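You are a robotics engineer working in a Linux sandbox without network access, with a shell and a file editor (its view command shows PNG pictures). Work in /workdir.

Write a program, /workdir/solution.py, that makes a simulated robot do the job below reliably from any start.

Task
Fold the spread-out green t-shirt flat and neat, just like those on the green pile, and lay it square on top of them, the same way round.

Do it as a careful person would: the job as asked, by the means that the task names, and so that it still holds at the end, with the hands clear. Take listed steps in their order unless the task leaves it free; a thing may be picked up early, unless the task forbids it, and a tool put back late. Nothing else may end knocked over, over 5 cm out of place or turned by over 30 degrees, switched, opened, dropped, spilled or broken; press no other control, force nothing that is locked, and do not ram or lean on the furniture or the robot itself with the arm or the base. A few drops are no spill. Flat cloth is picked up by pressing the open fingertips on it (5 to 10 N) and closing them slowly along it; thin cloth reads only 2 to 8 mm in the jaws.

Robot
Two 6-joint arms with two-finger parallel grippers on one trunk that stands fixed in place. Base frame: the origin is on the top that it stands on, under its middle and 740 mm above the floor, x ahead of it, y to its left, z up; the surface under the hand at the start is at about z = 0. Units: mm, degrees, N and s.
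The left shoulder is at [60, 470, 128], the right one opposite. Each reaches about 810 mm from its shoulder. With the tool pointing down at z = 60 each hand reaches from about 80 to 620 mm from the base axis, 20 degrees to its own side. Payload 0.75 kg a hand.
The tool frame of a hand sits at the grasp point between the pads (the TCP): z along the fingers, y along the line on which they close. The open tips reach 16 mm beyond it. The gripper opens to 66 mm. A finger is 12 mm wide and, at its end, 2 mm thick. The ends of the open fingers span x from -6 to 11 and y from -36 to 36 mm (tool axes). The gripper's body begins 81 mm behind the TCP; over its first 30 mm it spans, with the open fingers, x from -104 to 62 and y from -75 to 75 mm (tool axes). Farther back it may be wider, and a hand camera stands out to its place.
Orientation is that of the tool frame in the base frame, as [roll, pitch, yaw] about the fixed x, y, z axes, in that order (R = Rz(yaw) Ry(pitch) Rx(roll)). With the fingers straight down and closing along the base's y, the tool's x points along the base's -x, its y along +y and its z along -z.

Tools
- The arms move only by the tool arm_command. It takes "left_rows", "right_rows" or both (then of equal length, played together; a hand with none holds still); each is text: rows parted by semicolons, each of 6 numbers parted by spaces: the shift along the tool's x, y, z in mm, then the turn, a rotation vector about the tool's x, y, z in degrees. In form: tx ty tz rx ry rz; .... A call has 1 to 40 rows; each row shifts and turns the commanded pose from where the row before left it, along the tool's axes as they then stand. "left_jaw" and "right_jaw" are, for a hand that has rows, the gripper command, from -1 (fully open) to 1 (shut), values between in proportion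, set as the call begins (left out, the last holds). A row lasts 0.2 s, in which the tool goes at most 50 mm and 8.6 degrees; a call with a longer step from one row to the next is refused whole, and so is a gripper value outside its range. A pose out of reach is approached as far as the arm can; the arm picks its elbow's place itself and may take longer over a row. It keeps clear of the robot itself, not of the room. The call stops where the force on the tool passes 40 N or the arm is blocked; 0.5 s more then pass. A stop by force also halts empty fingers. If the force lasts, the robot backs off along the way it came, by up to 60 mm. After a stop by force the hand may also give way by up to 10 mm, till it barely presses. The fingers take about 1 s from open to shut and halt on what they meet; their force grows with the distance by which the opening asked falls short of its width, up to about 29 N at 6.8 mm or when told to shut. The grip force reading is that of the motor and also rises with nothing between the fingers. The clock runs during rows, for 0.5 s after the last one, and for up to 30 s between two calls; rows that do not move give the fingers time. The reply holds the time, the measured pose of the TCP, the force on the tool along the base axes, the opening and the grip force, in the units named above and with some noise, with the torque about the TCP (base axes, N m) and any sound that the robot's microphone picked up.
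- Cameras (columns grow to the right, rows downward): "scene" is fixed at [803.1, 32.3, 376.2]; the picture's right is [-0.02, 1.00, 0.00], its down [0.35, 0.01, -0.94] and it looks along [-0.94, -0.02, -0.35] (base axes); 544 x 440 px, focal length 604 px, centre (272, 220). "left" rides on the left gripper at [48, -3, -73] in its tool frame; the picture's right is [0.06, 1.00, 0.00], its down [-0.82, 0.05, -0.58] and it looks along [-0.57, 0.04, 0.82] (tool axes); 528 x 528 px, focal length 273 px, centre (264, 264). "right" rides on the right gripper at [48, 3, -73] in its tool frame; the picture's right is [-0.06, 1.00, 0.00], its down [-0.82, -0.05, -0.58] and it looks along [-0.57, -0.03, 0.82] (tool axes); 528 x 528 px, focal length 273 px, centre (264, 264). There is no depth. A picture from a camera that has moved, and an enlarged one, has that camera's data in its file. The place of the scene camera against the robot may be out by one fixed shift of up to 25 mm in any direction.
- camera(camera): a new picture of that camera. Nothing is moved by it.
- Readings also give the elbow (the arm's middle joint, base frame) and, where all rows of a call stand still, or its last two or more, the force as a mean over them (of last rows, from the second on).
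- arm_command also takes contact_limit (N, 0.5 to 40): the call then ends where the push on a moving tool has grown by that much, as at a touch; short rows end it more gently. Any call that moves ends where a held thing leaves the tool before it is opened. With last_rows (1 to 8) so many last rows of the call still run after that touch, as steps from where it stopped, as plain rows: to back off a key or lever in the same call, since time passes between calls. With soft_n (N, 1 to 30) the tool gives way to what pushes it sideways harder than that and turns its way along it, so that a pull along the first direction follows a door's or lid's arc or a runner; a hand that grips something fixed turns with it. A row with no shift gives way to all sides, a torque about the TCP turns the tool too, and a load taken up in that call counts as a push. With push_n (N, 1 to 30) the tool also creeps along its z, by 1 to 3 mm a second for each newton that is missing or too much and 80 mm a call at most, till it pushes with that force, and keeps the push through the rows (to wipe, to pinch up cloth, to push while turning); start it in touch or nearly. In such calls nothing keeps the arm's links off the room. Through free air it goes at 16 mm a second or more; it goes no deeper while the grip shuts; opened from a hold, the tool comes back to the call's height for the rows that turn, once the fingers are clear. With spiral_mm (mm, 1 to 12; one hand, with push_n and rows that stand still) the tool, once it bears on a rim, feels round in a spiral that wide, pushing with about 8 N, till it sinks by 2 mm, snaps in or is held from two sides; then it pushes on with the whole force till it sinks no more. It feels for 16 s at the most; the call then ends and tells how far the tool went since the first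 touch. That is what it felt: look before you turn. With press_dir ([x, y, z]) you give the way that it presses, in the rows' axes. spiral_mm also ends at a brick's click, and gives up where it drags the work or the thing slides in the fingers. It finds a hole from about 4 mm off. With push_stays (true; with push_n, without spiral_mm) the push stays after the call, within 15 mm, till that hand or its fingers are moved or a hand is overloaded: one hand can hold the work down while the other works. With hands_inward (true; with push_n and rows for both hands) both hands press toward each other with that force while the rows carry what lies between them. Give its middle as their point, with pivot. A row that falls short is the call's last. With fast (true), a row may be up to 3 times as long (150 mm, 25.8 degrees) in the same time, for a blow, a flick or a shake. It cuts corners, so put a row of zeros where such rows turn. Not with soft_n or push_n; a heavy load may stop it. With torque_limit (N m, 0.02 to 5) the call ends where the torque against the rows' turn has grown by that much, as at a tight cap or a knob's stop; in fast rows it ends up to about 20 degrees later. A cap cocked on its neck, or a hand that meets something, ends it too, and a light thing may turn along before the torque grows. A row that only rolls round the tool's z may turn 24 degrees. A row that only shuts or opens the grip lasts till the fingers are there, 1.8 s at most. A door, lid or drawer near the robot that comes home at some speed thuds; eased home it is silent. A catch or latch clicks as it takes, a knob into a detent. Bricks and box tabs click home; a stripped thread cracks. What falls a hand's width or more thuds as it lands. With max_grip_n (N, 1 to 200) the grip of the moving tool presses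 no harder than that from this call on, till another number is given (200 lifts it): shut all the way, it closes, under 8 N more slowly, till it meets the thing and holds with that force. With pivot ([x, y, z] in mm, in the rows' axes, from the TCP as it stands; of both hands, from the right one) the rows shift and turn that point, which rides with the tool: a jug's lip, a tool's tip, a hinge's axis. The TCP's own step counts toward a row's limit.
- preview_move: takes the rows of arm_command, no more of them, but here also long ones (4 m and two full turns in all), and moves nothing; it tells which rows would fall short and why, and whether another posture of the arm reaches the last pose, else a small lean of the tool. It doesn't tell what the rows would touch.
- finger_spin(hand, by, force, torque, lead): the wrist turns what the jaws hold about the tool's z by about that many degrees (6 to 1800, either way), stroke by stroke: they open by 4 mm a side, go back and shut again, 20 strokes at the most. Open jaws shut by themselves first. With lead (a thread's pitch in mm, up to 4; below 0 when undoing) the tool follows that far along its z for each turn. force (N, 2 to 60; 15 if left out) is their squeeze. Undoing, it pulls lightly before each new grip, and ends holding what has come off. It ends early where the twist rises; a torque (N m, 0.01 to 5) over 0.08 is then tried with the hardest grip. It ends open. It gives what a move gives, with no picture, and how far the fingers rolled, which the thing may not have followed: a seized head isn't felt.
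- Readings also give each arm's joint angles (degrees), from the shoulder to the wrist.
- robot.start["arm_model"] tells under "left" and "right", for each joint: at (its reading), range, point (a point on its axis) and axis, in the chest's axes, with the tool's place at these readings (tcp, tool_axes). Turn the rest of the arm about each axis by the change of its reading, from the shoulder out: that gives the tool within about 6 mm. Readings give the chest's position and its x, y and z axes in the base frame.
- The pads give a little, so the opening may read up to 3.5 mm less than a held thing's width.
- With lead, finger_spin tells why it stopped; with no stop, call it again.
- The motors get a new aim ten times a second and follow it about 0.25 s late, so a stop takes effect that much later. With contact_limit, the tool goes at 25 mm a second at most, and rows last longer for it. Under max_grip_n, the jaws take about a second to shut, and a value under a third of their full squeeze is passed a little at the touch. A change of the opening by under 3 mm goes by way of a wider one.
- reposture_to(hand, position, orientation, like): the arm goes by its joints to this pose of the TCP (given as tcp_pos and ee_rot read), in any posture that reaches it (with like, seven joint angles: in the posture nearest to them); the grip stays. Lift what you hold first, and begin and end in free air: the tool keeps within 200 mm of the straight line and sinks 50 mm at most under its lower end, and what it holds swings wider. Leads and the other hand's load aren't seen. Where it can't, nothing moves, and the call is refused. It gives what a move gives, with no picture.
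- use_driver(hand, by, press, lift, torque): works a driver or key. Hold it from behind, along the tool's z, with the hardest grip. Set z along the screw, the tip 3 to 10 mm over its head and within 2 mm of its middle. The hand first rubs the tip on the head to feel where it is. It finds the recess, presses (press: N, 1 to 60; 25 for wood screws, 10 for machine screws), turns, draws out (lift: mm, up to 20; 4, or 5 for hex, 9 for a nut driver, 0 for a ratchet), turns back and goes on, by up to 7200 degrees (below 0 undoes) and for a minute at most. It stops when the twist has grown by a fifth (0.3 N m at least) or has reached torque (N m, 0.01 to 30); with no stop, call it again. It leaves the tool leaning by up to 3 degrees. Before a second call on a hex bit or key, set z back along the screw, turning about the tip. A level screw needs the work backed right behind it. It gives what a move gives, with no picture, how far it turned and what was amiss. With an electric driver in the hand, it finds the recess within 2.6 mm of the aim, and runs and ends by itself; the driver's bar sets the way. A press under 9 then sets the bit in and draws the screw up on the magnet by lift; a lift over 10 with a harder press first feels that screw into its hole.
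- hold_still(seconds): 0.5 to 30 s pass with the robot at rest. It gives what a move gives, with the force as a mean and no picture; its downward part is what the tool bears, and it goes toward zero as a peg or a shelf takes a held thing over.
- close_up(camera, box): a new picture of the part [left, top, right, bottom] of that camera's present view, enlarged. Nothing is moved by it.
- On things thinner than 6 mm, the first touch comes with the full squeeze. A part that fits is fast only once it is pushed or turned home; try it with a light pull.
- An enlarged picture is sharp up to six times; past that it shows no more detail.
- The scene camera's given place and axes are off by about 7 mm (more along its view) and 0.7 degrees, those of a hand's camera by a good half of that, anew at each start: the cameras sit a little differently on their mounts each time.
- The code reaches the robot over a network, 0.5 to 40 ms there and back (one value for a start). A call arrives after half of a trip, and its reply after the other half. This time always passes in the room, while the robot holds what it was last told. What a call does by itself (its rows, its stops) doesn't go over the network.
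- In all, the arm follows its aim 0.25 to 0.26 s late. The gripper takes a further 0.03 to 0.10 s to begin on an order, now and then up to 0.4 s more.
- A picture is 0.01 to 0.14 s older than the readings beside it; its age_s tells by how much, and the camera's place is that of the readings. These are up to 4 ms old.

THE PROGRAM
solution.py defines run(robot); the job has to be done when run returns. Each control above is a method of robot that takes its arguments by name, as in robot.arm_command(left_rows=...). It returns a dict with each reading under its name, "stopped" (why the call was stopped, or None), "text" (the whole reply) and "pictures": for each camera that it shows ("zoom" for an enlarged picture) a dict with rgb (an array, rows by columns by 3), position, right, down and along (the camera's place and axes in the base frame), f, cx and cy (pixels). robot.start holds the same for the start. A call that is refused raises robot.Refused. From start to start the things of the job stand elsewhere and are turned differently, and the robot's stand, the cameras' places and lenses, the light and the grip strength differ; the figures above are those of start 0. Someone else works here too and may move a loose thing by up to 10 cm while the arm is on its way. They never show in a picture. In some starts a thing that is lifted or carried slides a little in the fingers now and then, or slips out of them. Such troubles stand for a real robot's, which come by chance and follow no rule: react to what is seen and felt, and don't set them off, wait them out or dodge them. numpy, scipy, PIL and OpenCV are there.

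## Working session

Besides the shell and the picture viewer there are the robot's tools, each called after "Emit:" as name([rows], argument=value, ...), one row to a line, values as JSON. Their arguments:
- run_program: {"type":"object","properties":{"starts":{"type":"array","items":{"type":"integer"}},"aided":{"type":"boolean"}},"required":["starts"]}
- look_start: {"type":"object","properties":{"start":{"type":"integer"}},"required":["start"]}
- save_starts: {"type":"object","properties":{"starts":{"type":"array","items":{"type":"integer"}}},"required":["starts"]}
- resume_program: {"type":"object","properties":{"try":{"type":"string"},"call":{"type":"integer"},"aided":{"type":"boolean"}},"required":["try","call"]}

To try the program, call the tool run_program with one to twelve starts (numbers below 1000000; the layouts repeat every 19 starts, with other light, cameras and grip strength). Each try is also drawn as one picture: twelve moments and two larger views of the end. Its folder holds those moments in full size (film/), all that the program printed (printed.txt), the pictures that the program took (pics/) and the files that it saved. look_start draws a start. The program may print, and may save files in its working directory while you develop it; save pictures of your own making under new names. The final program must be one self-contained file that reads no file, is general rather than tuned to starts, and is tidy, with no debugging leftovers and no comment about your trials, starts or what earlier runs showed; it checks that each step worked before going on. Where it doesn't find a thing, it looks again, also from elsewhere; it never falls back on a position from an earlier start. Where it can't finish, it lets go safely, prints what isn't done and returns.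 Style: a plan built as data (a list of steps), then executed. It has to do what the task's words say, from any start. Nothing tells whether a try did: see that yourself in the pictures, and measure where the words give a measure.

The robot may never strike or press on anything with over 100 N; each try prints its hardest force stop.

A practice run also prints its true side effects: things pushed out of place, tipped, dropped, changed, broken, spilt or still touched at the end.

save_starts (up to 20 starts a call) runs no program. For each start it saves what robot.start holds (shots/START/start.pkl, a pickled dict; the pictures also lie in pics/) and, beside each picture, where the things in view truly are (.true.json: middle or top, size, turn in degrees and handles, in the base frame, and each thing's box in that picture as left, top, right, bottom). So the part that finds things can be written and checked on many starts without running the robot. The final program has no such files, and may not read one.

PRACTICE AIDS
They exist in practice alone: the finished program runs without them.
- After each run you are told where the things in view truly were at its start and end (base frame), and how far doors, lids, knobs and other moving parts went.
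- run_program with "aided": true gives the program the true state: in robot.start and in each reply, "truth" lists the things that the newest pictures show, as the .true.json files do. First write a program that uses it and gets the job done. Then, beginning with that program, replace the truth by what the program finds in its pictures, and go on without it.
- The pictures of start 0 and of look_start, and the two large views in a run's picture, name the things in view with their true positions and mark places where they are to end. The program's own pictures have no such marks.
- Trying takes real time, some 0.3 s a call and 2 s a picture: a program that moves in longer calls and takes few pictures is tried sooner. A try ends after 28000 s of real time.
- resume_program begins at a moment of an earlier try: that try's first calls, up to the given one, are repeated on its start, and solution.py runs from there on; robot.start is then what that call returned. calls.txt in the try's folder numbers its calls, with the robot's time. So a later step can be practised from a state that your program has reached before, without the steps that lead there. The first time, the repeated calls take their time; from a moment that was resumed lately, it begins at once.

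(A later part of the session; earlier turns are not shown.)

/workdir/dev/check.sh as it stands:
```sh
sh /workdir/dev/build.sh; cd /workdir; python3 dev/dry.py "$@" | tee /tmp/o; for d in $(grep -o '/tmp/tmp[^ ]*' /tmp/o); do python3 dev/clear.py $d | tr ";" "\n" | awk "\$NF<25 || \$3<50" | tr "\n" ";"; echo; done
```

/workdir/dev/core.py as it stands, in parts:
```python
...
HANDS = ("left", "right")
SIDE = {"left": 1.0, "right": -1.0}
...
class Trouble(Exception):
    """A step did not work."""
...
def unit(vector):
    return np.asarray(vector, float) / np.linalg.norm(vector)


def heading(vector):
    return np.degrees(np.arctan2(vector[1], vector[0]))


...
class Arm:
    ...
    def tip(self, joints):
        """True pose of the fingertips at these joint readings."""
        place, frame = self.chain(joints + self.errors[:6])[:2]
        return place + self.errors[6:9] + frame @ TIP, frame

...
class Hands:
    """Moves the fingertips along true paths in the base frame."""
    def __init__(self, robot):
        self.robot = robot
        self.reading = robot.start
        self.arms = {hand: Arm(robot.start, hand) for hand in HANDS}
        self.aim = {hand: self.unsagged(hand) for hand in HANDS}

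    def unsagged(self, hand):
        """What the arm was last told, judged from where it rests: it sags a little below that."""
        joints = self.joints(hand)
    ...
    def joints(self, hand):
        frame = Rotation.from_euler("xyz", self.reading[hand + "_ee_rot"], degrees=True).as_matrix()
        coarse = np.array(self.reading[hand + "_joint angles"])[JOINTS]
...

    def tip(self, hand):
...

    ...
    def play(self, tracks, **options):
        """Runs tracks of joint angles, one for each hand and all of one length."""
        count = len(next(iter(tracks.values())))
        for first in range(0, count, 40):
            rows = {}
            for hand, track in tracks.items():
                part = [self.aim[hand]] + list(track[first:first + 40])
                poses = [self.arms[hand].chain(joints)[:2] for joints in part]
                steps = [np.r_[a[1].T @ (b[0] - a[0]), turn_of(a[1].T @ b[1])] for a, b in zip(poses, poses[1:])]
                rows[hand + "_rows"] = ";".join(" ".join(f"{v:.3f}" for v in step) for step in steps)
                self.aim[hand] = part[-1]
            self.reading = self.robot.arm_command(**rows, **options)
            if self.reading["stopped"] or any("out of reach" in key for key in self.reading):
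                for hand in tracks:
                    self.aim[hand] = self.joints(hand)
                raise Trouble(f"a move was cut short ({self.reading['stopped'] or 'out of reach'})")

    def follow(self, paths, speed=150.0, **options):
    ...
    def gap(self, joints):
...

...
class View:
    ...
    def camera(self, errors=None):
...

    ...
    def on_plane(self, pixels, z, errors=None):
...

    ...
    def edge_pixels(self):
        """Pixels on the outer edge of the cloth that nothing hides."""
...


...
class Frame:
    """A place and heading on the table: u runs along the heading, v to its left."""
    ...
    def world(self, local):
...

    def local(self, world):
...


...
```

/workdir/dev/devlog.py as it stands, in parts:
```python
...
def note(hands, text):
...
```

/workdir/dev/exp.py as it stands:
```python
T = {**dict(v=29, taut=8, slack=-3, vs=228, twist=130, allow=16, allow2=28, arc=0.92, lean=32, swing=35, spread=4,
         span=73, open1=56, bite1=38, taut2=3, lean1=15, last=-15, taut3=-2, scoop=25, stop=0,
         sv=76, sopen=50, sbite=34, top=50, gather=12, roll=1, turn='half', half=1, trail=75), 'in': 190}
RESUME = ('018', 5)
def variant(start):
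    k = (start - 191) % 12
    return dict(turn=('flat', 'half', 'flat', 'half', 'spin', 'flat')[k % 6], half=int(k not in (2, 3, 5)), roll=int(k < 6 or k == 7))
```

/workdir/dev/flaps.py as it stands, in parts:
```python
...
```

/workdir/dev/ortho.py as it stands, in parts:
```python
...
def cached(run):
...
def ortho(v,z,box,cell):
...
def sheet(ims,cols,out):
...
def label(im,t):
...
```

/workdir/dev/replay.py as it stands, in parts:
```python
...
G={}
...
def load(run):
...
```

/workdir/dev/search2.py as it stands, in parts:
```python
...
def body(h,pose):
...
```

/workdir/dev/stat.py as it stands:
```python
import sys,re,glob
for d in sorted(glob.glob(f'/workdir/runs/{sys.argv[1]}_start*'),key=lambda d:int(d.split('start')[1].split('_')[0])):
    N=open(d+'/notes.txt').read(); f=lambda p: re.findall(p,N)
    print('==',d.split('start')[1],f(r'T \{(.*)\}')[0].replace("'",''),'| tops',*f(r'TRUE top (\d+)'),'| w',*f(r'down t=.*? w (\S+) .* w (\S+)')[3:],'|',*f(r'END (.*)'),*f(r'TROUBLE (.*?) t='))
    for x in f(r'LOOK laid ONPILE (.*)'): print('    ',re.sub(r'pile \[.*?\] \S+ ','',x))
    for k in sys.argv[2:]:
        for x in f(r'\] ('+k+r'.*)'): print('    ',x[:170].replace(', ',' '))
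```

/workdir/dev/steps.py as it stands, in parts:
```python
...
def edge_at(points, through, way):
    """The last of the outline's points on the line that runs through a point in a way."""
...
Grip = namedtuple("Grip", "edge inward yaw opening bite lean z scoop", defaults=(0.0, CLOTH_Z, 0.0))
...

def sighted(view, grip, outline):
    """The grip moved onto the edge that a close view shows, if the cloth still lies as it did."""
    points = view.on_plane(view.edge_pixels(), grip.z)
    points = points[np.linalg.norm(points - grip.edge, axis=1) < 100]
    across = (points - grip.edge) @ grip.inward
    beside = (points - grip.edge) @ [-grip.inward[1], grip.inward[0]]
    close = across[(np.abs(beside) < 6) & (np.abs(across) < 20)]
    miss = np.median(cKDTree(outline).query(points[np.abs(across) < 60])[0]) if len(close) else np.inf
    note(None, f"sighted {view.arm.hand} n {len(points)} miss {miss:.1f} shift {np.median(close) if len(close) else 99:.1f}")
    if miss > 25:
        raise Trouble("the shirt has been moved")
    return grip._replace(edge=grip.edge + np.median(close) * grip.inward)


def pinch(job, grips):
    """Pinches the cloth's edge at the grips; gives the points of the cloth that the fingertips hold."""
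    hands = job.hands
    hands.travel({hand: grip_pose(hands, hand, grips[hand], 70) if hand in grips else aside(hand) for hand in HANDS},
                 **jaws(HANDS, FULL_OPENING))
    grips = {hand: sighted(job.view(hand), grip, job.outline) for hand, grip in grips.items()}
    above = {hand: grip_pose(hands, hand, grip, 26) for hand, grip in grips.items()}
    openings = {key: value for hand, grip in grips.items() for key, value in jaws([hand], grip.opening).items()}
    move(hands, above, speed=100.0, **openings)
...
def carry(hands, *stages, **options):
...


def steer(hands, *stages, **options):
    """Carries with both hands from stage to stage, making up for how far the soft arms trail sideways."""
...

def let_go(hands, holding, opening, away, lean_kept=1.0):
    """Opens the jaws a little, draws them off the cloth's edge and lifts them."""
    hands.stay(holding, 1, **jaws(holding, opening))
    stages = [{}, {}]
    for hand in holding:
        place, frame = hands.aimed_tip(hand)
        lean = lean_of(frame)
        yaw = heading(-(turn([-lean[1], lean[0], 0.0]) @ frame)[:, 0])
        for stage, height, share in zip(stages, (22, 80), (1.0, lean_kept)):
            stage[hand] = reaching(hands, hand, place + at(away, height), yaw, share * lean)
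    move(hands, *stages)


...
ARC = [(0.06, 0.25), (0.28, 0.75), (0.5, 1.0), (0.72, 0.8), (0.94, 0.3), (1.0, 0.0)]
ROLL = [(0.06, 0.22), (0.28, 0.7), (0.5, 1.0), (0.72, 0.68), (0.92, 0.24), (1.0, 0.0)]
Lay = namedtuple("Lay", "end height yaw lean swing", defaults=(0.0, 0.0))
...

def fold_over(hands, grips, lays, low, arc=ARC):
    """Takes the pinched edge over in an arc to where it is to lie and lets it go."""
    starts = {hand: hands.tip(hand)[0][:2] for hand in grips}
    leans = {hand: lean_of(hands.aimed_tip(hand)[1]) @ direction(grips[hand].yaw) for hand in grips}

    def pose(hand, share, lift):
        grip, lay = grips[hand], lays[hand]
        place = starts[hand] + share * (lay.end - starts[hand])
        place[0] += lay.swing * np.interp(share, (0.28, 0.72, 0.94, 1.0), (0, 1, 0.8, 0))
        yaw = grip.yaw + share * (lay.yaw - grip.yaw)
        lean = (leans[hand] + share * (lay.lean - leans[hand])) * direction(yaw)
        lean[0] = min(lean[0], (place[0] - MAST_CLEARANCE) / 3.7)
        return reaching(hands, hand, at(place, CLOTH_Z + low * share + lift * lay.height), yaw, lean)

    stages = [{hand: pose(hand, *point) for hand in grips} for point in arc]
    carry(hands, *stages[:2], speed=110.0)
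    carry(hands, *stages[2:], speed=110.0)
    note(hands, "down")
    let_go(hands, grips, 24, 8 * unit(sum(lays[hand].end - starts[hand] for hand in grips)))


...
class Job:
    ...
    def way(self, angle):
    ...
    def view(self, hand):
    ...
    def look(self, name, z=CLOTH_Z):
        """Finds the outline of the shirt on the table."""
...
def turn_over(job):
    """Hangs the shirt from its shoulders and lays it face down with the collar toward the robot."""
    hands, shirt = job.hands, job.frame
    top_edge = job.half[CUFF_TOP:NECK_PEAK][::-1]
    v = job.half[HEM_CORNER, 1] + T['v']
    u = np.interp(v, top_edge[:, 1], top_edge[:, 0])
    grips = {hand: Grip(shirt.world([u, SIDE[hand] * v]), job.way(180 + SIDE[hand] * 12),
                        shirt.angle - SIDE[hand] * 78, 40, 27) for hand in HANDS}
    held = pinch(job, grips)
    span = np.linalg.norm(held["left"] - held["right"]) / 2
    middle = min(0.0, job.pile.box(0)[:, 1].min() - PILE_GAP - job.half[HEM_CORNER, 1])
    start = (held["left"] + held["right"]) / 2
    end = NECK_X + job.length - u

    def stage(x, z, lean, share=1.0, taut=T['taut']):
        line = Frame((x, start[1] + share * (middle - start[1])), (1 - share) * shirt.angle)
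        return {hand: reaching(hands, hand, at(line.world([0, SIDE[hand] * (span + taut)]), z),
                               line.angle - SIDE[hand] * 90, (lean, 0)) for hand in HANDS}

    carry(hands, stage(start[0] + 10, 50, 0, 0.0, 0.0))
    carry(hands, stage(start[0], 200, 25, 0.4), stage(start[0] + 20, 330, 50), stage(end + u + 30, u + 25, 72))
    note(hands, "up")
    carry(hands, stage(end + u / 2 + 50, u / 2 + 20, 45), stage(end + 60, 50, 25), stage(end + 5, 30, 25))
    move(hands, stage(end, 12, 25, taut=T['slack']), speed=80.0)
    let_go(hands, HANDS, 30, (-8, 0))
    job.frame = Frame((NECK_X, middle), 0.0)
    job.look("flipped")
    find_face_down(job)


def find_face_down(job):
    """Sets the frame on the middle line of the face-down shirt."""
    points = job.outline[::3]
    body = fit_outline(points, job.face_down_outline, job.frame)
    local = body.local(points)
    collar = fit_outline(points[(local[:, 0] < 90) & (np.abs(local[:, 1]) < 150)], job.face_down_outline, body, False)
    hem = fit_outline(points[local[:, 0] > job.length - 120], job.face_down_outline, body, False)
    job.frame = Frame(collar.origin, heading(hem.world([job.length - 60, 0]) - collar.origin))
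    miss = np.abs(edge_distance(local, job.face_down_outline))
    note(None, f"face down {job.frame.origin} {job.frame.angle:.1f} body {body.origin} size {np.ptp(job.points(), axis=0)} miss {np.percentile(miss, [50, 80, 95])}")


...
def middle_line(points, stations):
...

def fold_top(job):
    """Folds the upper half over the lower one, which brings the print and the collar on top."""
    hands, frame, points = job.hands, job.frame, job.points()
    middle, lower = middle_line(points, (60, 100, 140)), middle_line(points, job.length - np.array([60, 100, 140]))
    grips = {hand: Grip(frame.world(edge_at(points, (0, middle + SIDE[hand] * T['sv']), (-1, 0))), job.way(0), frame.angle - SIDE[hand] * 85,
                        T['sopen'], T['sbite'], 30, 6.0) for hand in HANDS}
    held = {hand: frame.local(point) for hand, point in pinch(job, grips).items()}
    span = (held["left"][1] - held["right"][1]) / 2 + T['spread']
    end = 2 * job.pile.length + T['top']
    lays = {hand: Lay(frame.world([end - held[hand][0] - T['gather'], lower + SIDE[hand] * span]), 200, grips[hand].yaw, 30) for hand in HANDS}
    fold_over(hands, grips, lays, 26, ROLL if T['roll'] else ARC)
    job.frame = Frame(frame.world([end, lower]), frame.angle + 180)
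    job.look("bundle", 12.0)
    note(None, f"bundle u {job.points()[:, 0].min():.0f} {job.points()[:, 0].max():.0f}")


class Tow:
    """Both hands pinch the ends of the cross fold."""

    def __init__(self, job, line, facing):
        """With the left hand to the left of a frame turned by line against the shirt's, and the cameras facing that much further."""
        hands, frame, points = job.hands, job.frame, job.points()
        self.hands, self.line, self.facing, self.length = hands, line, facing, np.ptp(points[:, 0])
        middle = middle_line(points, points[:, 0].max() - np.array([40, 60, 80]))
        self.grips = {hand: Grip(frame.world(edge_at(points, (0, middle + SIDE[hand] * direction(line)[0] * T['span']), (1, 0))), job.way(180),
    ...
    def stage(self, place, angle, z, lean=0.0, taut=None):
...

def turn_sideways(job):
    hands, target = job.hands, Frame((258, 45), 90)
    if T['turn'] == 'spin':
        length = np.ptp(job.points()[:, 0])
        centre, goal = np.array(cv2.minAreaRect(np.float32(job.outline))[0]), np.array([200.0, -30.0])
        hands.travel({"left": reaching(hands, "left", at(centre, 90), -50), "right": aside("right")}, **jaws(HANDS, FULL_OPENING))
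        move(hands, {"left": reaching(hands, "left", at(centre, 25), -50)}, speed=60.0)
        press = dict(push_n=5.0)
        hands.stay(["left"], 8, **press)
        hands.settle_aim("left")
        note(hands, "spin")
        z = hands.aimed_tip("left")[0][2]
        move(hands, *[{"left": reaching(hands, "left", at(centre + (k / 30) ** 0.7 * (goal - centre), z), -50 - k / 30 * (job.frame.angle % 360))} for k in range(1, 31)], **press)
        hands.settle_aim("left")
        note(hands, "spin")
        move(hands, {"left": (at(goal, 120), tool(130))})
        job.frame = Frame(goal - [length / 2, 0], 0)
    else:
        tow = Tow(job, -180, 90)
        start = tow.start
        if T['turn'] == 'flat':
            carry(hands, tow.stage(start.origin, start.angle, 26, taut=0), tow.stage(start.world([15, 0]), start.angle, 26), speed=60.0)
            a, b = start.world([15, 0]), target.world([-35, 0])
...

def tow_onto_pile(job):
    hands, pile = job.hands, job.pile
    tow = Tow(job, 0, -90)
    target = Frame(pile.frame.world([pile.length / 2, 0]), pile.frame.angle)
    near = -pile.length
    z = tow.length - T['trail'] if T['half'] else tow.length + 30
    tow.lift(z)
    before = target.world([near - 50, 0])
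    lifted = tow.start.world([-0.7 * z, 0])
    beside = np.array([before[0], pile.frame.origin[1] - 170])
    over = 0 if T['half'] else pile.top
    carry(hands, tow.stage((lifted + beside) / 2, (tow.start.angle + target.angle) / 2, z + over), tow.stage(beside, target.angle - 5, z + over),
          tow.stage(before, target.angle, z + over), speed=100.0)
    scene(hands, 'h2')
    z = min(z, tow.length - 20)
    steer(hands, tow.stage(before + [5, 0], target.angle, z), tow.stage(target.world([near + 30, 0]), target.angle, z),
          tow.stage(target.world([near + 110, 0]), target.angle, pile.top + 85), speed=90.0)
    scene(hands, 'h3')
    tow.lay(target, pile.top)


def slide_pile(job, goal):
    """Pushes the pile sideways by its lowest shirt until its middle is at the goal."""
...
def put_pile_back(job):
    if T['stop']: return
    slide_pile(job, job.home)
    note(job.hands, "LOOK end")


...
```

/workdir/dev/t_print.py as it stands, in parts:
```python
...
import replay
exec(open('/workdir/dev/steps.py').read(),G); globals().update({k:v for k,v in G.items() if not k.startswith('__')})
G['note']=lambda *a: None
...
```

```bash
cd /workdir/dev; cp steps.py steps_v11.py; cp core.py core_v2.py
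python3 - <<'E'
import re
c=open('core.py').read()
c=c.replace('''        self.aim = {hand: self.unsagged(hand) for hand in HANDS}

''','''        self.aim = {hand: self.unsagged(hand) for hand in HANDS}
        self.holding, self.trail = [], []

''')
c=c.replace('''            self.reading = self.robot.arm_command(**rows, **options)
            if self.reading["stopped"] or any("out of reach" in key for key in self.reading):
                for hand in tracks:
                    self.aim[hand] = self.joints(hand)
                raise Trouble(f"a move was cut short ({self.reading['stopped'] or 'out of reach'})")
''','''            self.reading = self.robot.arm_command(**rows, **options)
            if self.reading["stopped"] or any("out of reach" in key for key in self.reading):
                for hand in tracks:
                    self.aim[hand] = self.joints(hand)
                raise Trouble(f"a move was cut short ({self.reading['stopped'] or 'out of reach'})")
''')
open('core.py','w').write(c)

s=open('steps.py').read()
a=s.index('def sighted('); b=s.index('def pinch(')
s=s[:a]+'''def sighted(view, grip, outline):
    """The grip moved onto the edge that a close view shows, if the cloth still lies as it did."""
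    points = view.on_plane(view.edge_pixels(), grip.z)
    across = (points - grip.edge) @ grip.inward
    beside = (points - grip.edge) @ [-grip.inward[1], grip.inward[0]]
    close = across[(np.abs(beside) < 6) & (np.abs(across) < 20)]
    known = outline[np.linalg.norm(outline - grip.edge, axis=1) < 70]
    miss = np.median(cKDTree(points).query(known)[0]) if len(close) else np.inf
    note(None, f"sighted {view.arm.hand} n {len(points)} miss {miss:.1f} shift {np.median(close) if len(close) else 99:.1f}")
    if miss > 25:
        raise Trouble("the shirt has been moved")
    return grip._replace(edge=grip.edge + np.median(close) * grip.inward)


'''+s[b:]
s=s.replace('''def let_go(hands, holding, opening, away, lean_kept=1.0):''','''def let_go(hands, holding, opening, away, lean_kept=1.0):''')
s=s.replace('let_go(hands, HANDS, 30, (-8, 0))','let_go(hands, HANDS, 30, (-24, 0))')
s=s.replace('let_go(hands, grips, 24, 8 * unit(','let_go(hands, grips, 24, away * unit(').replace('def fold_over(hands, grips, lays, low, arc=ARC):','def fold_over(hands, grips, lays, low, arc=ARC, away=8):')
s=s.replace('ROLL = [(0.06, 0.22), (0.28, 0.7), (0.5, 1.0), (0.72, 0.68), (0.92, 0.24), (1.0, 0.0)]','ROLL = [(0.04, 0.5), (0.22, 0.95), (0.5, 1.0), (0.78, 0.85), (0.96, 0.35), (1.0, 0.0)]')
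s=s.replace('''    job.frame = Frame(collar.origin, heading(hem.world([job.length - 60, 0]) - collar.origin))
''','''    neck = body.world(np.clip(body.local(collar.origin), -10, 10))
    job.frame = Frame(neck, heading(hem.world([job.length - 60, 0]) - neck))
''')
a=s.index('def fold_top('); b=s.index('class Tow:')
s=s[:a]+'''def fold_top(job):
    """Folds the upper half over the lower one, which brings the print and the collar on top."""
    hands, frame, points = job.hands, job.frame, job.points()
    lower = middle_line(points, job.length - np.array([60, 100, 140])) + T['bias']
    grips = {}
    for hand, side in SIDE.items():
        v = edge_at(points, (50, 0), (0, side))[1] - side * T['inset']
        grips[hand] = Grip(frame.world(edge_at(points, (0, v), (-1, 0))), job.way(-side * 15), frame.angle - side * 105,
                           T['sopen'], T['sbite'], 30, 6.0)
    held = {hand: frame.local(point) for hand, point in pinch(job, grips).items()}
    middle = middle_line(points, (50, 80, 110))
    end = 2 * job.pile.length + T['top']
    lays = {hand: Lay(frame.world([end - held[hand][0], lower + held[hand][1] - middle + SIDE[hand] * T['spread']]), T['h'],
                      frame.angle - SIDE[hand] * 78, 30) for hand in HANDS}
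    note(None, f"held {held} middle {middle:.0f} lower {lower:.0f}")
    fold_over(hands, grips, lays, 26, ROLL if T['h'] < 190 else ARC, 20)
    job.frame = Frame(frame.world([end, lower]), frame.angle + 180)
    job.look("bundle", 12.0)
    note(None, f"bundle u {job.points()[:, 0].min():.0f} {job.points()[:, 0].max():.0f}")


'''+s[b:]
a=s.index('def turn_sideways('); b=s.index('def tow_onto_pile(')
s=s[:a]+'''def turn_sideways(job):
    hands, target = job.hands, Frame((258, 45), 90)
    tow = Tow(job, -180, 90)
    start = tow.start
    carry(hands, tow.stage(start.origin, start.angle, 26, taut=0), tow.stage(start.world([15, 0]), start.angle, 26), speed=60.0)
    a, b = start.world([15, 0]), target.world([-35, 0])
    carry(hands, *[tow.stage(a + (b - a) * k, start.angle + k * (target.angle - 5 - start.angle), 26) for k in np.arange(1, 21) / 20], speed=60.0)
    steer(hands, tow.stage(target.world([T['last'], 0]), target.angle, 24, 0, T['taut3']), speed=60.0)
    note(hands, "down")
    let_go(hands, HANDS, 44, 20 * target.axes[0], 0.8)
    job.frame = Frame(target.world([-tow.length, 0]), target.angle)
    job.look("turned", 14.0)


'''+s[b:]
s=s.replace("    slide_pile(job, job.home)\n","    slide_pile(job, Frame(job.home.origin, job.home.angle + 3))\n")
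open('steps.py','w').write(s)
open('exp.py','w').write('''T = {**dict(v=29, taut=8, slack=-3, vs=228, twist=130, allow=16, allow2=28, arc=0.92, lean=32, swing=35, spread=4,
         span=73, open1=56, bite1=38, taut2=3, lean1=15, last=-15, taut3=-2, scoop=25, stop=0,
         inset=16, sopen=50, sbite=36, top=42, bias=7, h=200, turn='flat', half=1, trail=75), 'in': 190}
RESUME = ('018', 5)
def variant(start):
    k = (start - 191) % 12
    return dict(h=(65, 105, 145, 200)[k % 4], **(dict(sopen=60, sbite=48) if k >= 8 else {}))
''')
E
sed -i "s/    let_go=None//" dry.py; sh check.sh 191 199 202 200
```

```text
191 /tmp/tmp3wc9dax2_start191 [197] LOOK end t=305.7
199 /tmp/tmpn0u4k7v2_start199 [197] LOOK end t=300.5
202 /tmp/tmp4v3ehs5t_start202 [197] LOOK end t=305.3
200 /tmp/tmpy7qhu5al_start200 [197] LOOK end t=303.9
 58: pole 47 arms 90; 79: pole 47 arms 88; 89: pole 62 arms -2;
 79: pole 43 arms 96; 89: pole 45 arms -5; 92: pole 47 arms 37; 93: pole 48 arms 41;
 58: pole 47 arms 90; 79: pole 47 arms 89; 89: pole 64 arms -5;
 58: pole 47 arms 90; 79: pole 47 arms 89; 89: pole 64 arms -4;
```

```bash
cd /workdir; python3 - <<'E'
import sys; sys.path.insert(0,'/workdir/dev')
from replay import *
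L=pickle.load(open('/tmp/tmp4v3ehs5t_start202/log.pkl','rb'))
class R: start=L['start']
H=Hands(R())
a,b=L['log'][87][3],L['log'][88][3]
print(L['log'][88][1].keys())
for t in np.linspace(0,1,11):
    q={h:a[h]+t*(b[h]-a[h]) for h in HANDS}
    print(round(t,1),H.gap(q).round(),*[H.arms[h].tip(q[h])[0].round() for h in HANDS])
E
```

```text
dict_keys(['left_rows', 'right_rows', 'left_jaw', 'right_jaw'])
0.0 131.0 [230. 165. 350.] [ 230. -165.  350.]
0.1 98.0 [219. 142. 314.] [ 219. -142.  314.]
0.2 73.0 [205. 123. 279.] [ 205. -123.  279.]
0.3 54.0 [190. 108. 246.] [ 189. -108.  246.]
0.4 42.0 [173.  95. 215.] [172. -95. 215.]
0.5 37.0 [156.  86. 186.] [156. -86. 186.]
0.6 31.0 [141.  79. 160.] [140. -79. 160.]
0.7 19.0 [128.  74. 136.] [127. -74. 137.]
0.8 12.0 [119.  71. 115.] [118. -71. 115.]
0.9 12.0 [114.  71.  95.] [112. -70.  95.]
1.0 21.0 [113.  73.  76.] [111. -73.  76.]
```

Emit:
run_program(starts=[191,192,193,194,195,196,197,198,199,200,201,202], aided=true)

```text
start 191: the program ran to its end; ended at 345 s after 197 calls; force stops 0; side effects: none; picture: runs/035_start191/film.png
truly, at the start (base frame, mm): green t-shirt middle [282.0, 20.0, 2.0], its own corners (two of the hem, then the upper outer ends) [[21.0, 135.0, 2.0], [90.0, -190.0, 2.0], [446.0, -203.0, 3.0], [342.0, 291.0, 3.0]], the middle of its top edge [481.0, 62.0, 2.0], 100% lying open; folded green t-shirt middle [374.0, 459.0, 52.0], turned 90.0 degrees; folded green t-shirt middle [368.0, 465.0, 31.0], turned 91.0 degrees; folded green t-shirt middle [365.0, 461.0, 10.0], turned 89.0 degrees
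truly, at the end (base frame, mm): green t-shirt middle [393.0, 453.0, 74.0], its own corners (two of the hem, then the upper outer ends) [[285.0, 402.0, 73.0], [285.0, 507.0, 82.0], [414.0, 447.0, 70.0], [357.0, 477.0, 79.0]], the middle of its top edge [296.0, 450.0, 68.0], 29% lying open; folded green t-shirt middle [378.0, 454.0, 52.0], turned 90.0 degrees; folded green t-shirt middle [367.0, 457.0, 31.0], turned 90.0 degrees; folded green t-shirt middle [366.0, 456.0, 10.0], turned 90.0 degrees

start 192: the program ran to its end; ended at 347 s after 199 calls; force stops 0; side effects: none; picture: runs/035_start192/film.png
truly, at the start (base frame, mm): green t-shirt middle [284.0, -69.0, 2.0], its own corners (two of the hem, then the upper outer ends) [[53.0, 99.0, 2.0], [52.0, -234.0, 2.0], [397.0, -322.0, 3.0], [400.0, 183.0, 3.0]], the middle of its top edge [487.0, -70.0, 2.0], 100% lying open; folded green t-shirt middle [324.0, 359.0, 52.0], turned 90.0 degrees; folded green t-shirt middle [318.0, 365.0, 31.0], turned 91.0 degrees; folded green t-shirt middle [315.0, 361.0, 10.0], turned 89.0 degrees
truly, at the end (base frame, mm): green t-shirt middle [342.0, 358.0, 74.0], its own corners (two of the hem, then the upper outer ends) [[244.0, 320.0, 71.0], [242.0, 410.0, 74.0], [338.0, 345.0, 67.0], [322.0, 355.0, 81.0]], the middle of its top edge [237.0, 365.0, 70.0], 29% lying open; folded green t-shirt middle [336.0, 354.0, 52.0], turned 91.0 degrees; folded green t-shirt middle [315.0, 358.0, 31.0], turned 91.0 degrees; folded green t-shirt middle [312.0, 357.0, 10.0], turned 91.0 degrees

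start 193: the program ran to its end; ended at 350 s after 198 calls; force stops 0; side effects: none; picture: runs/035_start193/film.png
truly, at the start (base frame, mm): green t-shirt middle [264.0, 73.0, 2.0], its own corners (two of the hem, then the upper outer ends) [[13.0, 209.0, 2.0], [56.0, -122.0, 2.0], [410.0, -163.0, 3.0], [346.0, 338.0, 3.0]], the middle of its top edge [465.0, 98.0, 2.0], 100% lying open; folded green t-shirt middle [324.0, 509.0, 52.0], turned 90.0 degrees; folded green t-shirt middle [318.0, 515.0, 31.0], turned 91.0 degrees; folded green t-shirt middle [315.0, 511.0, 10.0], turned 89.0 degrees
truly, at the end (base frame, mm): green t-shirt middle [344.0, 503.0, 75.0], its own corners (two of the hem, then the upper outer ends) [[254.0, 472.0, 73.0], [253.0, 553.0, 73.0], [354.0, 571.0, 71.0], [318.0, 425.0, 74.0]], the middle of its top edge [234.0, 500.0, 66.0], 28% lying open; folded green t-shirt middle [332.0, 505.0, 52.0], turned 90.0 degrees; folded green t-shirt middle [320.0, 508.0, 31.0], turned 90.0 degrees; folded green t-shirt middle [319.0, 507.0, 10.0], turned 90.0 degrees

start 194: the program ran to its end; ended at 343 s after 197 calls; force stops 0; side effects: none; picture: runs/035_start194/film.png
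truly, at the start (base frame, mm): green t-shirt middle [320.0, 83.0, 2.0], its own corners (two of the hem, then the upper outer ends) [[71.0, 221.0, 2.0], [110.0, -110.0, 2.0], [464.0, -154.0, 3.0], [404.0, 347.0, 3.0]], the middle of its top edge [522.0, 107.0, 2.0], 100% lying open; folded green t-shirt middle [374.0, 509.0, 52.0], turned 90.0 degrees; folded green t-shirt middle [368.0, 515.0, 31.0], turned 91.0 degrees; folded green t-shirt middle [365.0, 511.0, 10.0], turned 89.0 degrees
truly, at the end (base frame, mm): green t-shirt middle [387.0, 508.0, 74.0], its own corners (two of the hem, then the upper outer ends) [[300.0, 460.0, 71.0], [311.0, 571.0, 75.0], [326.0, 559.0, 71.0], [339.0, 515.0, 76.0]], the middle of its top edge [276.0, 501.0, 64.0], 30% lying open; folded green t-shirt middle [380.0, 503.0, 52.0], turned 88.0 degrees; folded green t-shirt middle [363.0, 506.0, 31.0], turned 91.0 degrees; folded green t-shirt middle [361.0, 506.0, 10.0], turned 91.0 degrees

start 195: the program ran to its end; ended at 339 s after 198 calls; force stops 0; side effects: none; picture: runs/035_start195/film.png
truly, at the start (base frame, mm): green t-shirt middle [316.0, -49.0, 2.0], its own corners (two of the hem, then the upper outer ends) [[90.0, 124.0, 2.0], [79.0, -208.0, 2.0], [423.0, -305.0, 3.0], [439.0, 199.0, 3.0]], the middle of its top edge [519.0, -56.0, 2.0], 100% lying open; folded green t-shirt middle [374.0, 359.0, 52.0], turned 90.0 degrees; folded green t-shirt middle [368.0, 365.0, 31.0], turned 91.0 degrees; folded green t-shirt middle [365.0, 361.0, 10.0], turned 89.0 degrees
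truly, at the end (base frame, mm): green t-shirt middle [384.0, 366.0, 75.0], its own corners (two of the hem, then the upper outer ends) [[297.0, 311.0, 71.0], [288.0, 407.0, 72.0], [406.0, 357.0, 72.0], [356.0, 407.0, 74.0]], the middle of its top edge [276.0, 360.0, 69.0], 28% lying open; folded green t-shirt middle [366.0, 358.0, 52.0], turned 91.0 degrees; folded green t-shirt middle [355.0, 360.0, 31.0], turned 92.0 degrees; folded green t-shirt middle [353.0, 361.0, 10.0], turned 91.0 degrees

start 196: the program ran to its end; ended at 343 s after 198 calls; force stops 0; side effects: none; picture: runs/035_start196/film.png
truly, at the start (base frame, mm): green t-shirt middle [320.0, -40.0, 2.0], its own corners (two of the hem, then the upper outer ends) [[80.0, 114.0, 2.0], [98.0, -219.0, 2.0], [449.0, -285.0, 3.0], [421.0, 219.0, 3.0]], the middle of its top edge [523.0, -28.0, 2.0], 100% lying open; folded green t-shirt middle [374.0, 359.0, 52.0], turned 90.0 degrees; folded green t-shirt middle [368.0, 365.0, 31.0], turned 91.0 degrees; folded green t-shirt middle [365.0, 361.0, 10.0], turned 89.0 degrees
truly, at the end (base frame, mm): green t-shirt middle [381.0, 360.0, 73.0], its own corners (two of the hem, then the upper outer ends) [[286.0, 308.0, 72.0], [281.0, 399.0, 71.0], [383.0, 335.0, 67.0], [343.0, 393.0, 75.0]], the middle of its top edge [271.0, 363.0, 69.0], 28% lying open; folded green t-shirt middle [373.0, 353.0, 52.0], turned 89.0 degrees; folded green t-shirt middle [360.0, 357.0, 31.0], turned 90.0 degrees; folded green t-shirt middle [358.0, 356.0, 10.0], turned 90.0 degrees

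start 197: the program ran to its end; ended at 345 s after 199 calls; force stops 0; side effects: none; picture: runs/035_start197/film.png
truly, at the start (base frame, mm): green t-shirt middle [297.0, -35.0, 2.0], its own corners (two of the hem, then the upper outer ends) [[64.0, 130.0, 2.0], [67.0, -203.0, 2.0], [414.0, -286.0, 3.0], [410.0, 218.0, 3.0]], the middle of its top edge [500.0, -33.0, 2.0], 100% lying open; folded green t-shirt middle [324.0, 409.0, 52.0], turned 90.0 degrees; folded green t-shirt middle [318.0, 415.0, 31.0], turned 91.0 degrees; folded green t-shirt middle [315.0, 411.0, 10.0], turned 89.0 degrees
truly, at the end (base frame, mm): green t-shirt middle [342.0, 416.0, 75.0], its own corners (two of the hem, then the upper outer ends) [[250.0, 374.0, 72.0], [247.0, 466.0, 72.0], [368.0, 469.0, 77.0], [321.0, 397.0, 67.0]], the middle of its top edge [233.0, 403.0, 69.0], 28% lying open; folded green t-shirt middle [320.0, 408.0, 52.0], turned 91.0 degrees; folded green t-shirt middle [313.0, 412.0, 31.0], turned 91.0 degrees; folded green t-shirt middle [312.0, 411.0, 10.0], turned 91.0 degrees

start 198: the program ran to its end; ended at 340 s after 198 calls; force stops 0; side effects: none; picture: runs/035_start198/film.png
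truly, at the start (base frame, mm): green t-shirt middle [314.0, -54.0, 2.0], its own corners (two of the hem, then the upper outer ends) [[71.0, 96.0, 2.0], [95.0, -236.0, 2.0], [447.0, -297.0, 3.0], [411.0, 206.0, 3.0]], the middle of its top edge [516.0, -39.0, 2.0], 100% lying open; folded green t-shirt middle [374.0, 409.0, 52.0], turned 90.0 degrees; folded green t-shirt middle [368.0, 415.0, 31.0], turned 91.0 degrees; folded green t-shirt middle [365.0, 411.0, 10.0], turned 89.0 degrees
truly, at the end (base frame, mm): green t-shirt middle [396.0, 404.0, 74.0], its own corners (two of the hem, then the upper outer ends) [[297.0, 358.0, 71.0], [302.0, 455.0, 75.0], [380.0, 426.0, 72.0], [349.0, 360.0, 71.0]], the middle of its top edge [292.0, 399.0, 69.0], 28% lying open; folded green t-shirt middle [376.0, 405.0, 52.0], turned 90.0 degrees; folded green t-shirt middle [367.0, 409.0, 31.0], turned 91.0 degrees; folded green t-shirt middle [365.0, 408.0, 10.0], turned 90.0 degrees

start 199: the program ran to its end; ended at 348 s after 197 calls; force stops 0; side effects: none; picture: runs/035_start199/film.png
truly, at the start (base frame, mm): green t-shirt middle [324.0, -100.0, 2.0], its own corners (two of the hem, then the upper outer ends) [[108.0, 87.0, 2.0], [79.0, -245.0, 2.0], [415.0, -361.0, 3.0], [459.0, 141.0, 3.0]], the middle of its top edge [526.0, -118.0, 2.0], 100% lying open; folded green t-shirt middle [374.0, 309.0, 52.0], turned 90.0 degrees; folded green t-shirt middle [368.0, 315.0, 31.0], turned 91.0 degrees; folded green t-shirt middle [365.0, 311.0, 10.0], turned 89.0 degrees
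truly, at the end (base frame, mm): green t-shirt middle [392.0, 312.0, 73.0], its own corners (two of the hem, then the upper outer ends) [[298.0, 263.0, 72.0], [311.0, 364.0, 72.0], [350.0, 281.0, 70.0], [350.0, 335.0, 72.0]], the middle of its top edge [286.0, 302.0, 66.0], 28% lying open; folded green t-shirt middle [377.0, 307.0, 52.0], turned 91.0 degrees; folded green t-shirt middle [365.0, 311.0, 31.0], turned 92.0 degrees; folded green t-shirt middle [361.0, 311.0, 10.0], turned 91.0 degrees

start 200: the program ran to its end; ended at 348 s after 198 calls; force stops 0; side effects: none; picture: runs/035_start200/film.png
truly, at the start (base frame, mm): green t-shirt middle [297.0, 20.0, 2.0], its own corners (two of the hem, then the upper outer ends) [[61.0, 180.0, 2.0], [71.0, -153.0, 2.0], [419.0, -229.0, 3.0], [404.0, 276.0, 3.0]], the middle of its top edge [500.0, 26.0, 2.0], 100% lying open; folded green t-shirt middle [374.0, 409.0, 52.0], turned 90.0 degrees; folded green t-shirt middle [368.0, 415.0, 31.0], turned 91.0 degrees; folded green t-shirt middle [365.0, 411.0, 10.0], turned 89.0 degrees
truly, at the end (base frame, mm): green t-shirt middle [392.0, 399.0, 74.0], its own corners (two of the hem, then the upper outer ends) [[305.0, 356.0, 70.0], [312.0, 451.0, 78.0], [399.0, 419.0, 68.0], [338.0, 415.0, 69.0]], the middle of its top edge [279.0, 402.0, 64.0], 29% lying open; folded green t-shirt middle [376.0, 400.0, 52.0], turned 90.0 degrees; folded green t-shirt middle [362.0, 403.0, 31.0], turned 90.0 degrees; folded green t-shirt middle [361.0, 402.0, 10.0], turned 90.0 degrees

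start 201: the program ran to its end; ended at 344 s after 198 calls; force stops 0; side effects: none; picture: runs/035_start201/film.png
truly, at the start (base frame, mm): green t-shirt middle [301.0, -2.0, 2.0], its own corners (two of the hem, then the upper outer ends) [[55.0, 141.0, 2.0], [87.0, -190.0, 2.0], [439.0, -243.0, 3.0], [391.0, 260.0, 3.0]], the middle of its top edge [503.0, 17.0, 2.0], 100% lying open; folded green t-shirt middle [374.0, 409.0, 52.0], turned 90.0 degrees; folded green t-shirt middle [368.0, 415.0, 31.0], turned 91.0 degrees; folded green t-shirt middle [365.0, 411.0, 10.0], turned 89.0 degrees
truly, at the end (base frame, mm): green t-shirt middle [402.0, 406.0, 75.0], its own corners (two of the hem, then the upper outer ends) [[325.0, 354.0, 73.0], [321.0, 446.0, 71.0], [406.0, 470.0, 72.0], [361.0, 366.0, 70.0]], the middle of its top edge [286.0, 392.0, 64.0], 30% lying open; folded green t-shirt middle [385.0, 402.0, 52.0], turned 91.0 degrees; folded green t-shirt middle [370.0, 404.0, 31.0], turned 91.0 degrees; folded green t-shirt middle [367.0, 397.0, 10.0], turned 92.0 degrees

start 202: the program ran to its end; ended at 343 s after 198 calls; force stops 0; side effects: none; picture: runs/035_start202/film.png
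truly, at the start (base frame, mm): green t-shirt middle [290.0, -15.0, 2.0], its own corners (two of the hem, then the upper outer ends) [[74.0, 172.0, 2.0], [45.0, -160.0, 2.0], [382.0, -276.0, 3.0], [426.0, 227.0, 3.0]], the middle of its top edge [492.0, -32.0, 2.0], 100% lying open; folded green t-shirt middle [374.0, 409.0, 52.0], turned 90.0 degrees; folded green t-shirt middle [368.0, 415.0, 31.0], turned 91.0 degrees; folded green t-shirt middle [365.0, 411.0, 10.0], turned 89.0 degrees
truly, at the end (base frame, mm): green t-shirt middle [384.0, 404.0, 75.0], its own corners (two of the hem, then the upper outer ends) [[293.0, 366.0, 72.0], [295.0, 440.0, 72.0], [336.0, 473.0, 71.0], [342.0, 426.0, 68.0]], the middle of its top edge [281.0, 406.0, 70.0], 27% lying open; folded green t-shirt middle [375.0, 396.0, 52.0], turned 88.0 degrees; folded green t-shirt middle [364.0, 402.0, 31.0], turned 90.0 degrees; folded green t-shirt middle [362.0, 402.0, 10.0], turned 90.0 degrees
```

```bash
cd /workdir; python3 dev/ends.py 035; python3 dev/stat.py 035 | cut -c1-200; python3 dev/flaps.py 035
```

```text
ok
== 191 h: 65 | tops 25 35 37 43 39 39 | w ('6.3', '6.9') ('6.0', '6.3') | height 37.0 print shift [13.9 3.1] 
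     top 99 neck [-81. -5.] corners [[118 -75] [104 95] [-97 96] [-92 -106]] hem [[-92 -54] [-93 53]] 
== 192 h: 105 | tops 22 39 38 45 34 34 | w ('6.2', '6.1') ('6.1', '6.1') | height 40.0 print shift [12.3 4.2] 
     top 98 neck [-99. 11.] corners [[96 -84] [103 97] [-95 108] [-98 -89]] hem [[-92 -33] [-94 56]] 
== 193 h: 145 | tops 21 30 50 32 34 34 | w ('5.7', '6.2') ('5.6', '4.9') | height 35.0 print shift [8.9 5.8] 
     top 98 neck [-97. -5.] corners [[112 -80] [105 95] [-86 94] [-67 -118]] hem [[-79 -34] [-79 48]] 
== 194 h: 200 | tops 22 27 27 35 34 34 | w ('6.8', '6.5') ('6.3', '5.8') | height 32.0 print shift [2.4 4.6] 
     top 94 neck [-104. -7.] corners [[112 -82] [91 107] [-84 110] [-78 -112]] hem [[-78 -47] [-71 65]] 
== 195 h: 65 | tops 20 29 37 36 38 38 | w ('6.7', '7.0') ('6.3', '5.9') | height 36.0 print shift [2.6 16.2] 
     top 101 neck [-90. 3.] corners [[116 -74] [115 94] [-82 105] [-64 -105]] hem [[-71 -46] [-77 50]] 
== 196 h: 105 | tops 21 26 44 40 36 36 | w ('5.7', '5.9') ('5.7', '5.5') | height 31.0 print shift [7.4 15.9] 
     top 96 neck [-101. 9.] corners [[108 -78] [102 98] [-96 103] [-81 -105]] hem [[-86 -48] [-92 45]] 
== 197 h: 145 | tops 23 33 42 39 37 37 | w ('6.6', '7.3') ('6.3', '5.6') | height 31.0 print shift [9.5 6.1] 
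     top 100 neck [-87. -4.] corners [[113 -81] [114 96] [-75 112] [-61 -110]] hem [[-71 -35] [-72 59]] 
== 198 h: 200 | tops 27 27 34 39 38 38 | w ('6.3', '5.7') ('6.0', '5.4') | height 36.0 print shift [14.4 0.2] 
     top 97 neck [-83. -7.] corners [[111 -91] [117 91] [-88 85] [-79 -100]] hem [[-79 -47] [-73 50]] 
== 199 h: 65, sopen: 60, sbite: 48 | tops 21 30 35 43 38 38 | w ('5.7', '6.8') ('6.2', '4.3') | height 28.0 print shift [4.4 -0.4] 
     top 97 neck [-90. -4.] corners [[115 -81] [108 101] [-78 96] [-77 -103]] hem [[-80 -42] [-65 58]] 
== 200 h: 105, sopen: 60, sbite: 48 | tops 23 41 38 45 35 35 | w ('6.8', '6.2') ('6.4', '6.2') | height 29.0 print shift [5.7 -1.2] 
     top 94 neck [-97. 1.] corners [[117 -88] [112 93] [-89 93] [-78 -110]] hem [[-71 -45] [-64 51]] 
== 201 h: 145, sopen: 60, sbite: 48 | tops 26 32 34 38 38 38 | w ('7.2', '6.8') ('6.4', '6.4') | height 33.0 print shift [1.9 6.6] 
     top 95 neck [-97. -9.] corners [[117 -83] [109 105] [-103 76] [-73 -107]] hem [[-61 -50] [-63 46]] 
== 202 h: 200, sopen: 60, sbite: 48 | tops 19 26 33 37 35 35 | w ('6.2', '5.9') ('5.9', '5.9') | height 29.0 print shift [7.6 7.8] 
     top 100 neck [-94. 7.] corners [[111 -77] [101 92] [-87 102] [-75 -100]] hem [[-81 -33] [-82 41]] 
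191 | side1 hem   57  -41 cuffs   40  -37 wid 168 201 | bundle hem   52  -54 cuffs   10  -26 wid 198 204 | turned hem   57  -54 cuffs    9  -24 wid 205 190
192 | side1 hem   38  -42 cuffs   50   -4 wid 141 191 | bundle hem   38  -43 cuffs   17   14 wid 192 183 | turned hem   38  -44 cuffs   16   12 wid 189 191
193 | side1 hem   40  -39 cuffs   37  -28 wid 174 184 | bundle hem   31  -51 cuffs  -75   76 wid 189 176 | turned hem   26  -56 cuffs  -66   78 wid 186 176
194 | side1 hem   52  -50 cuffs   36  -28 wid 179 201 | bundle hem   52  -52 cuffs  -40   -8 wid 210 200 | turned hem   52  -56 cuffs  -42   -9 wid 201 203
195 | side1 hem   48  -56 cuffs   44  -52 wid 158 206 | bundle hem   48  -56 cuffs   14  -42 wid 196 213 | turned hem   57  -46 cuffs   11  -41 wid 211 186
196 | side1 hem   46  -41 cuffs   53  -47 wid 157 198 | bundle hem   53  -32 cuffs   30  -23 wid 196 180 | turned hem   52  -32 cuffs   22  -30 wid 201 181
197 | side1 hem   45  -42 cuffs   29  -25 wid 150 193 | bundle hem   50  -38 cuffs  -46   54 wid 189 177 | turned hem   50  -34 cuffs  -48   46 wid 198 180
198 | side1 hem   48  -52 cuffs   28  -38 wid 159 173 | bundle hem   36  -52 cuffs  -22   48 wid 207 177 | turned hem   44  -50 cuffs  -19   53 wid 174 189
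199 | side1 hem   54  -46 cuffs   34  -37 wid 177 188 | bundle hem   49  -50 cuffs   33  -25 wid 198 176 | turned hem   50  -55 cuffs   34  -24 wid 180 181
200 | side1 hem   45  -53 cuffs   44  -30 wid 150 193 | bundle hem   41  -56 cuffs  -18  -25 wid 191 154 | turned hem   48  -50 cuffs  -18  -22 wid 157 189
201 | side1 hem   55  -47 cuffs   34  -34 wid 162 207 | bundle hem   41  -58 cuffs  -76   32 wid 201 169 | turned hem   49  -51 cuffs  -66   38 wid 184 180
202 | side1 hem   42  -50 cuffs   43  -40 wid 161 186 | bundle hem   34  -36 cuffs  -66  -27 wid 197 164 | turned hem   32  -40 cuffs  -69  -28 wid 178 183
```

View /workdir/pics/t.png

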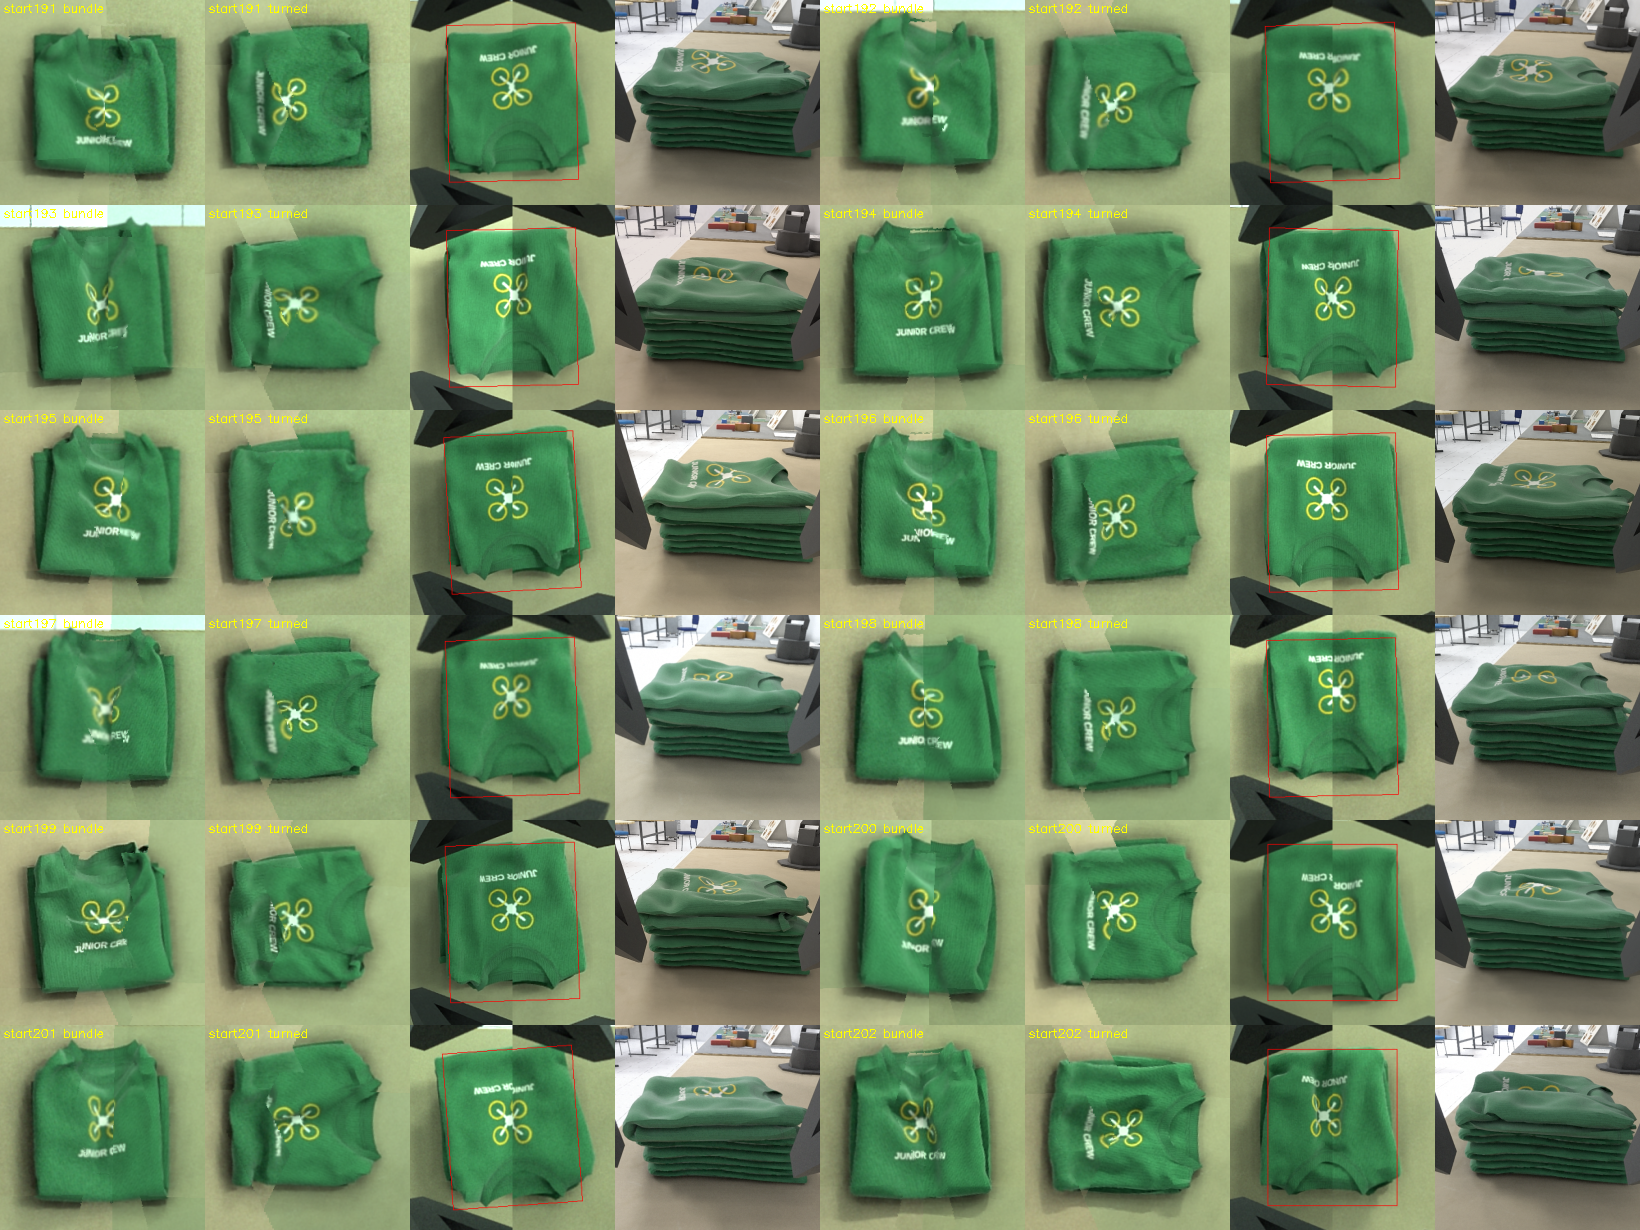

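```bash
cd /workdir; cat > dev/cmp.py <<'E'
"""cmp.py run... : the pile before and after, from above, with the true top outline; and the slanted views."""
import sys; sys.path.insert(0,'/workdir/dev')
from ortho import *
import re
ims=[]
for run in sys.argv[1:]:
    H,V,L=cached(run); notes=open(f'/workdir/runs/{run}/notes.txt').read()
    P=re.findall(r'\[(\d+)\] pile \[\s*(\S+)\s+(\S+)\s*\] (\S+)',notes)
    for k,z in ((2,56),(3,80)):
        n=int(P[k][0]); c=[float(x) for x in P[2][1:]]; vs=[v for v in V if v.n<=n]
        box=(c[0]-150,c[0]+150,c[1]-150,c[1]+150); a,b=(ortho(v,z,box,0.75) for v in vs[-2:])
        if vs[-2].camera()[0][1]<vs[-1].camera()[0][1]: a,b=b,a
        im=np.hstack([a[:,:200],b[:,200:]]); im=np.uint8(np.clip(im*(np.array([55,125,75])/np.median(vs[-1].rgb[vs[-1].cloth],0)),0,255))
        Q=Frame(c[:2],c[2]).world(np.array([[1,1],[1,-1],[-1,-1],[-1,1]])*[114.5,94.5]); cv2.polylines(im,[np.int32(np.c_[box[3]-Q[:,1],box[1]-Q[:,0]]/0.75)],True,(255,0,0),1); ims.append(label(im,run))
sheet(ims,4,'/workdir/pics/t.png')
E
python3 dev/cmp.py 035_start196 035_start200 035_start192 035_start194
```

```text
(no output)
```

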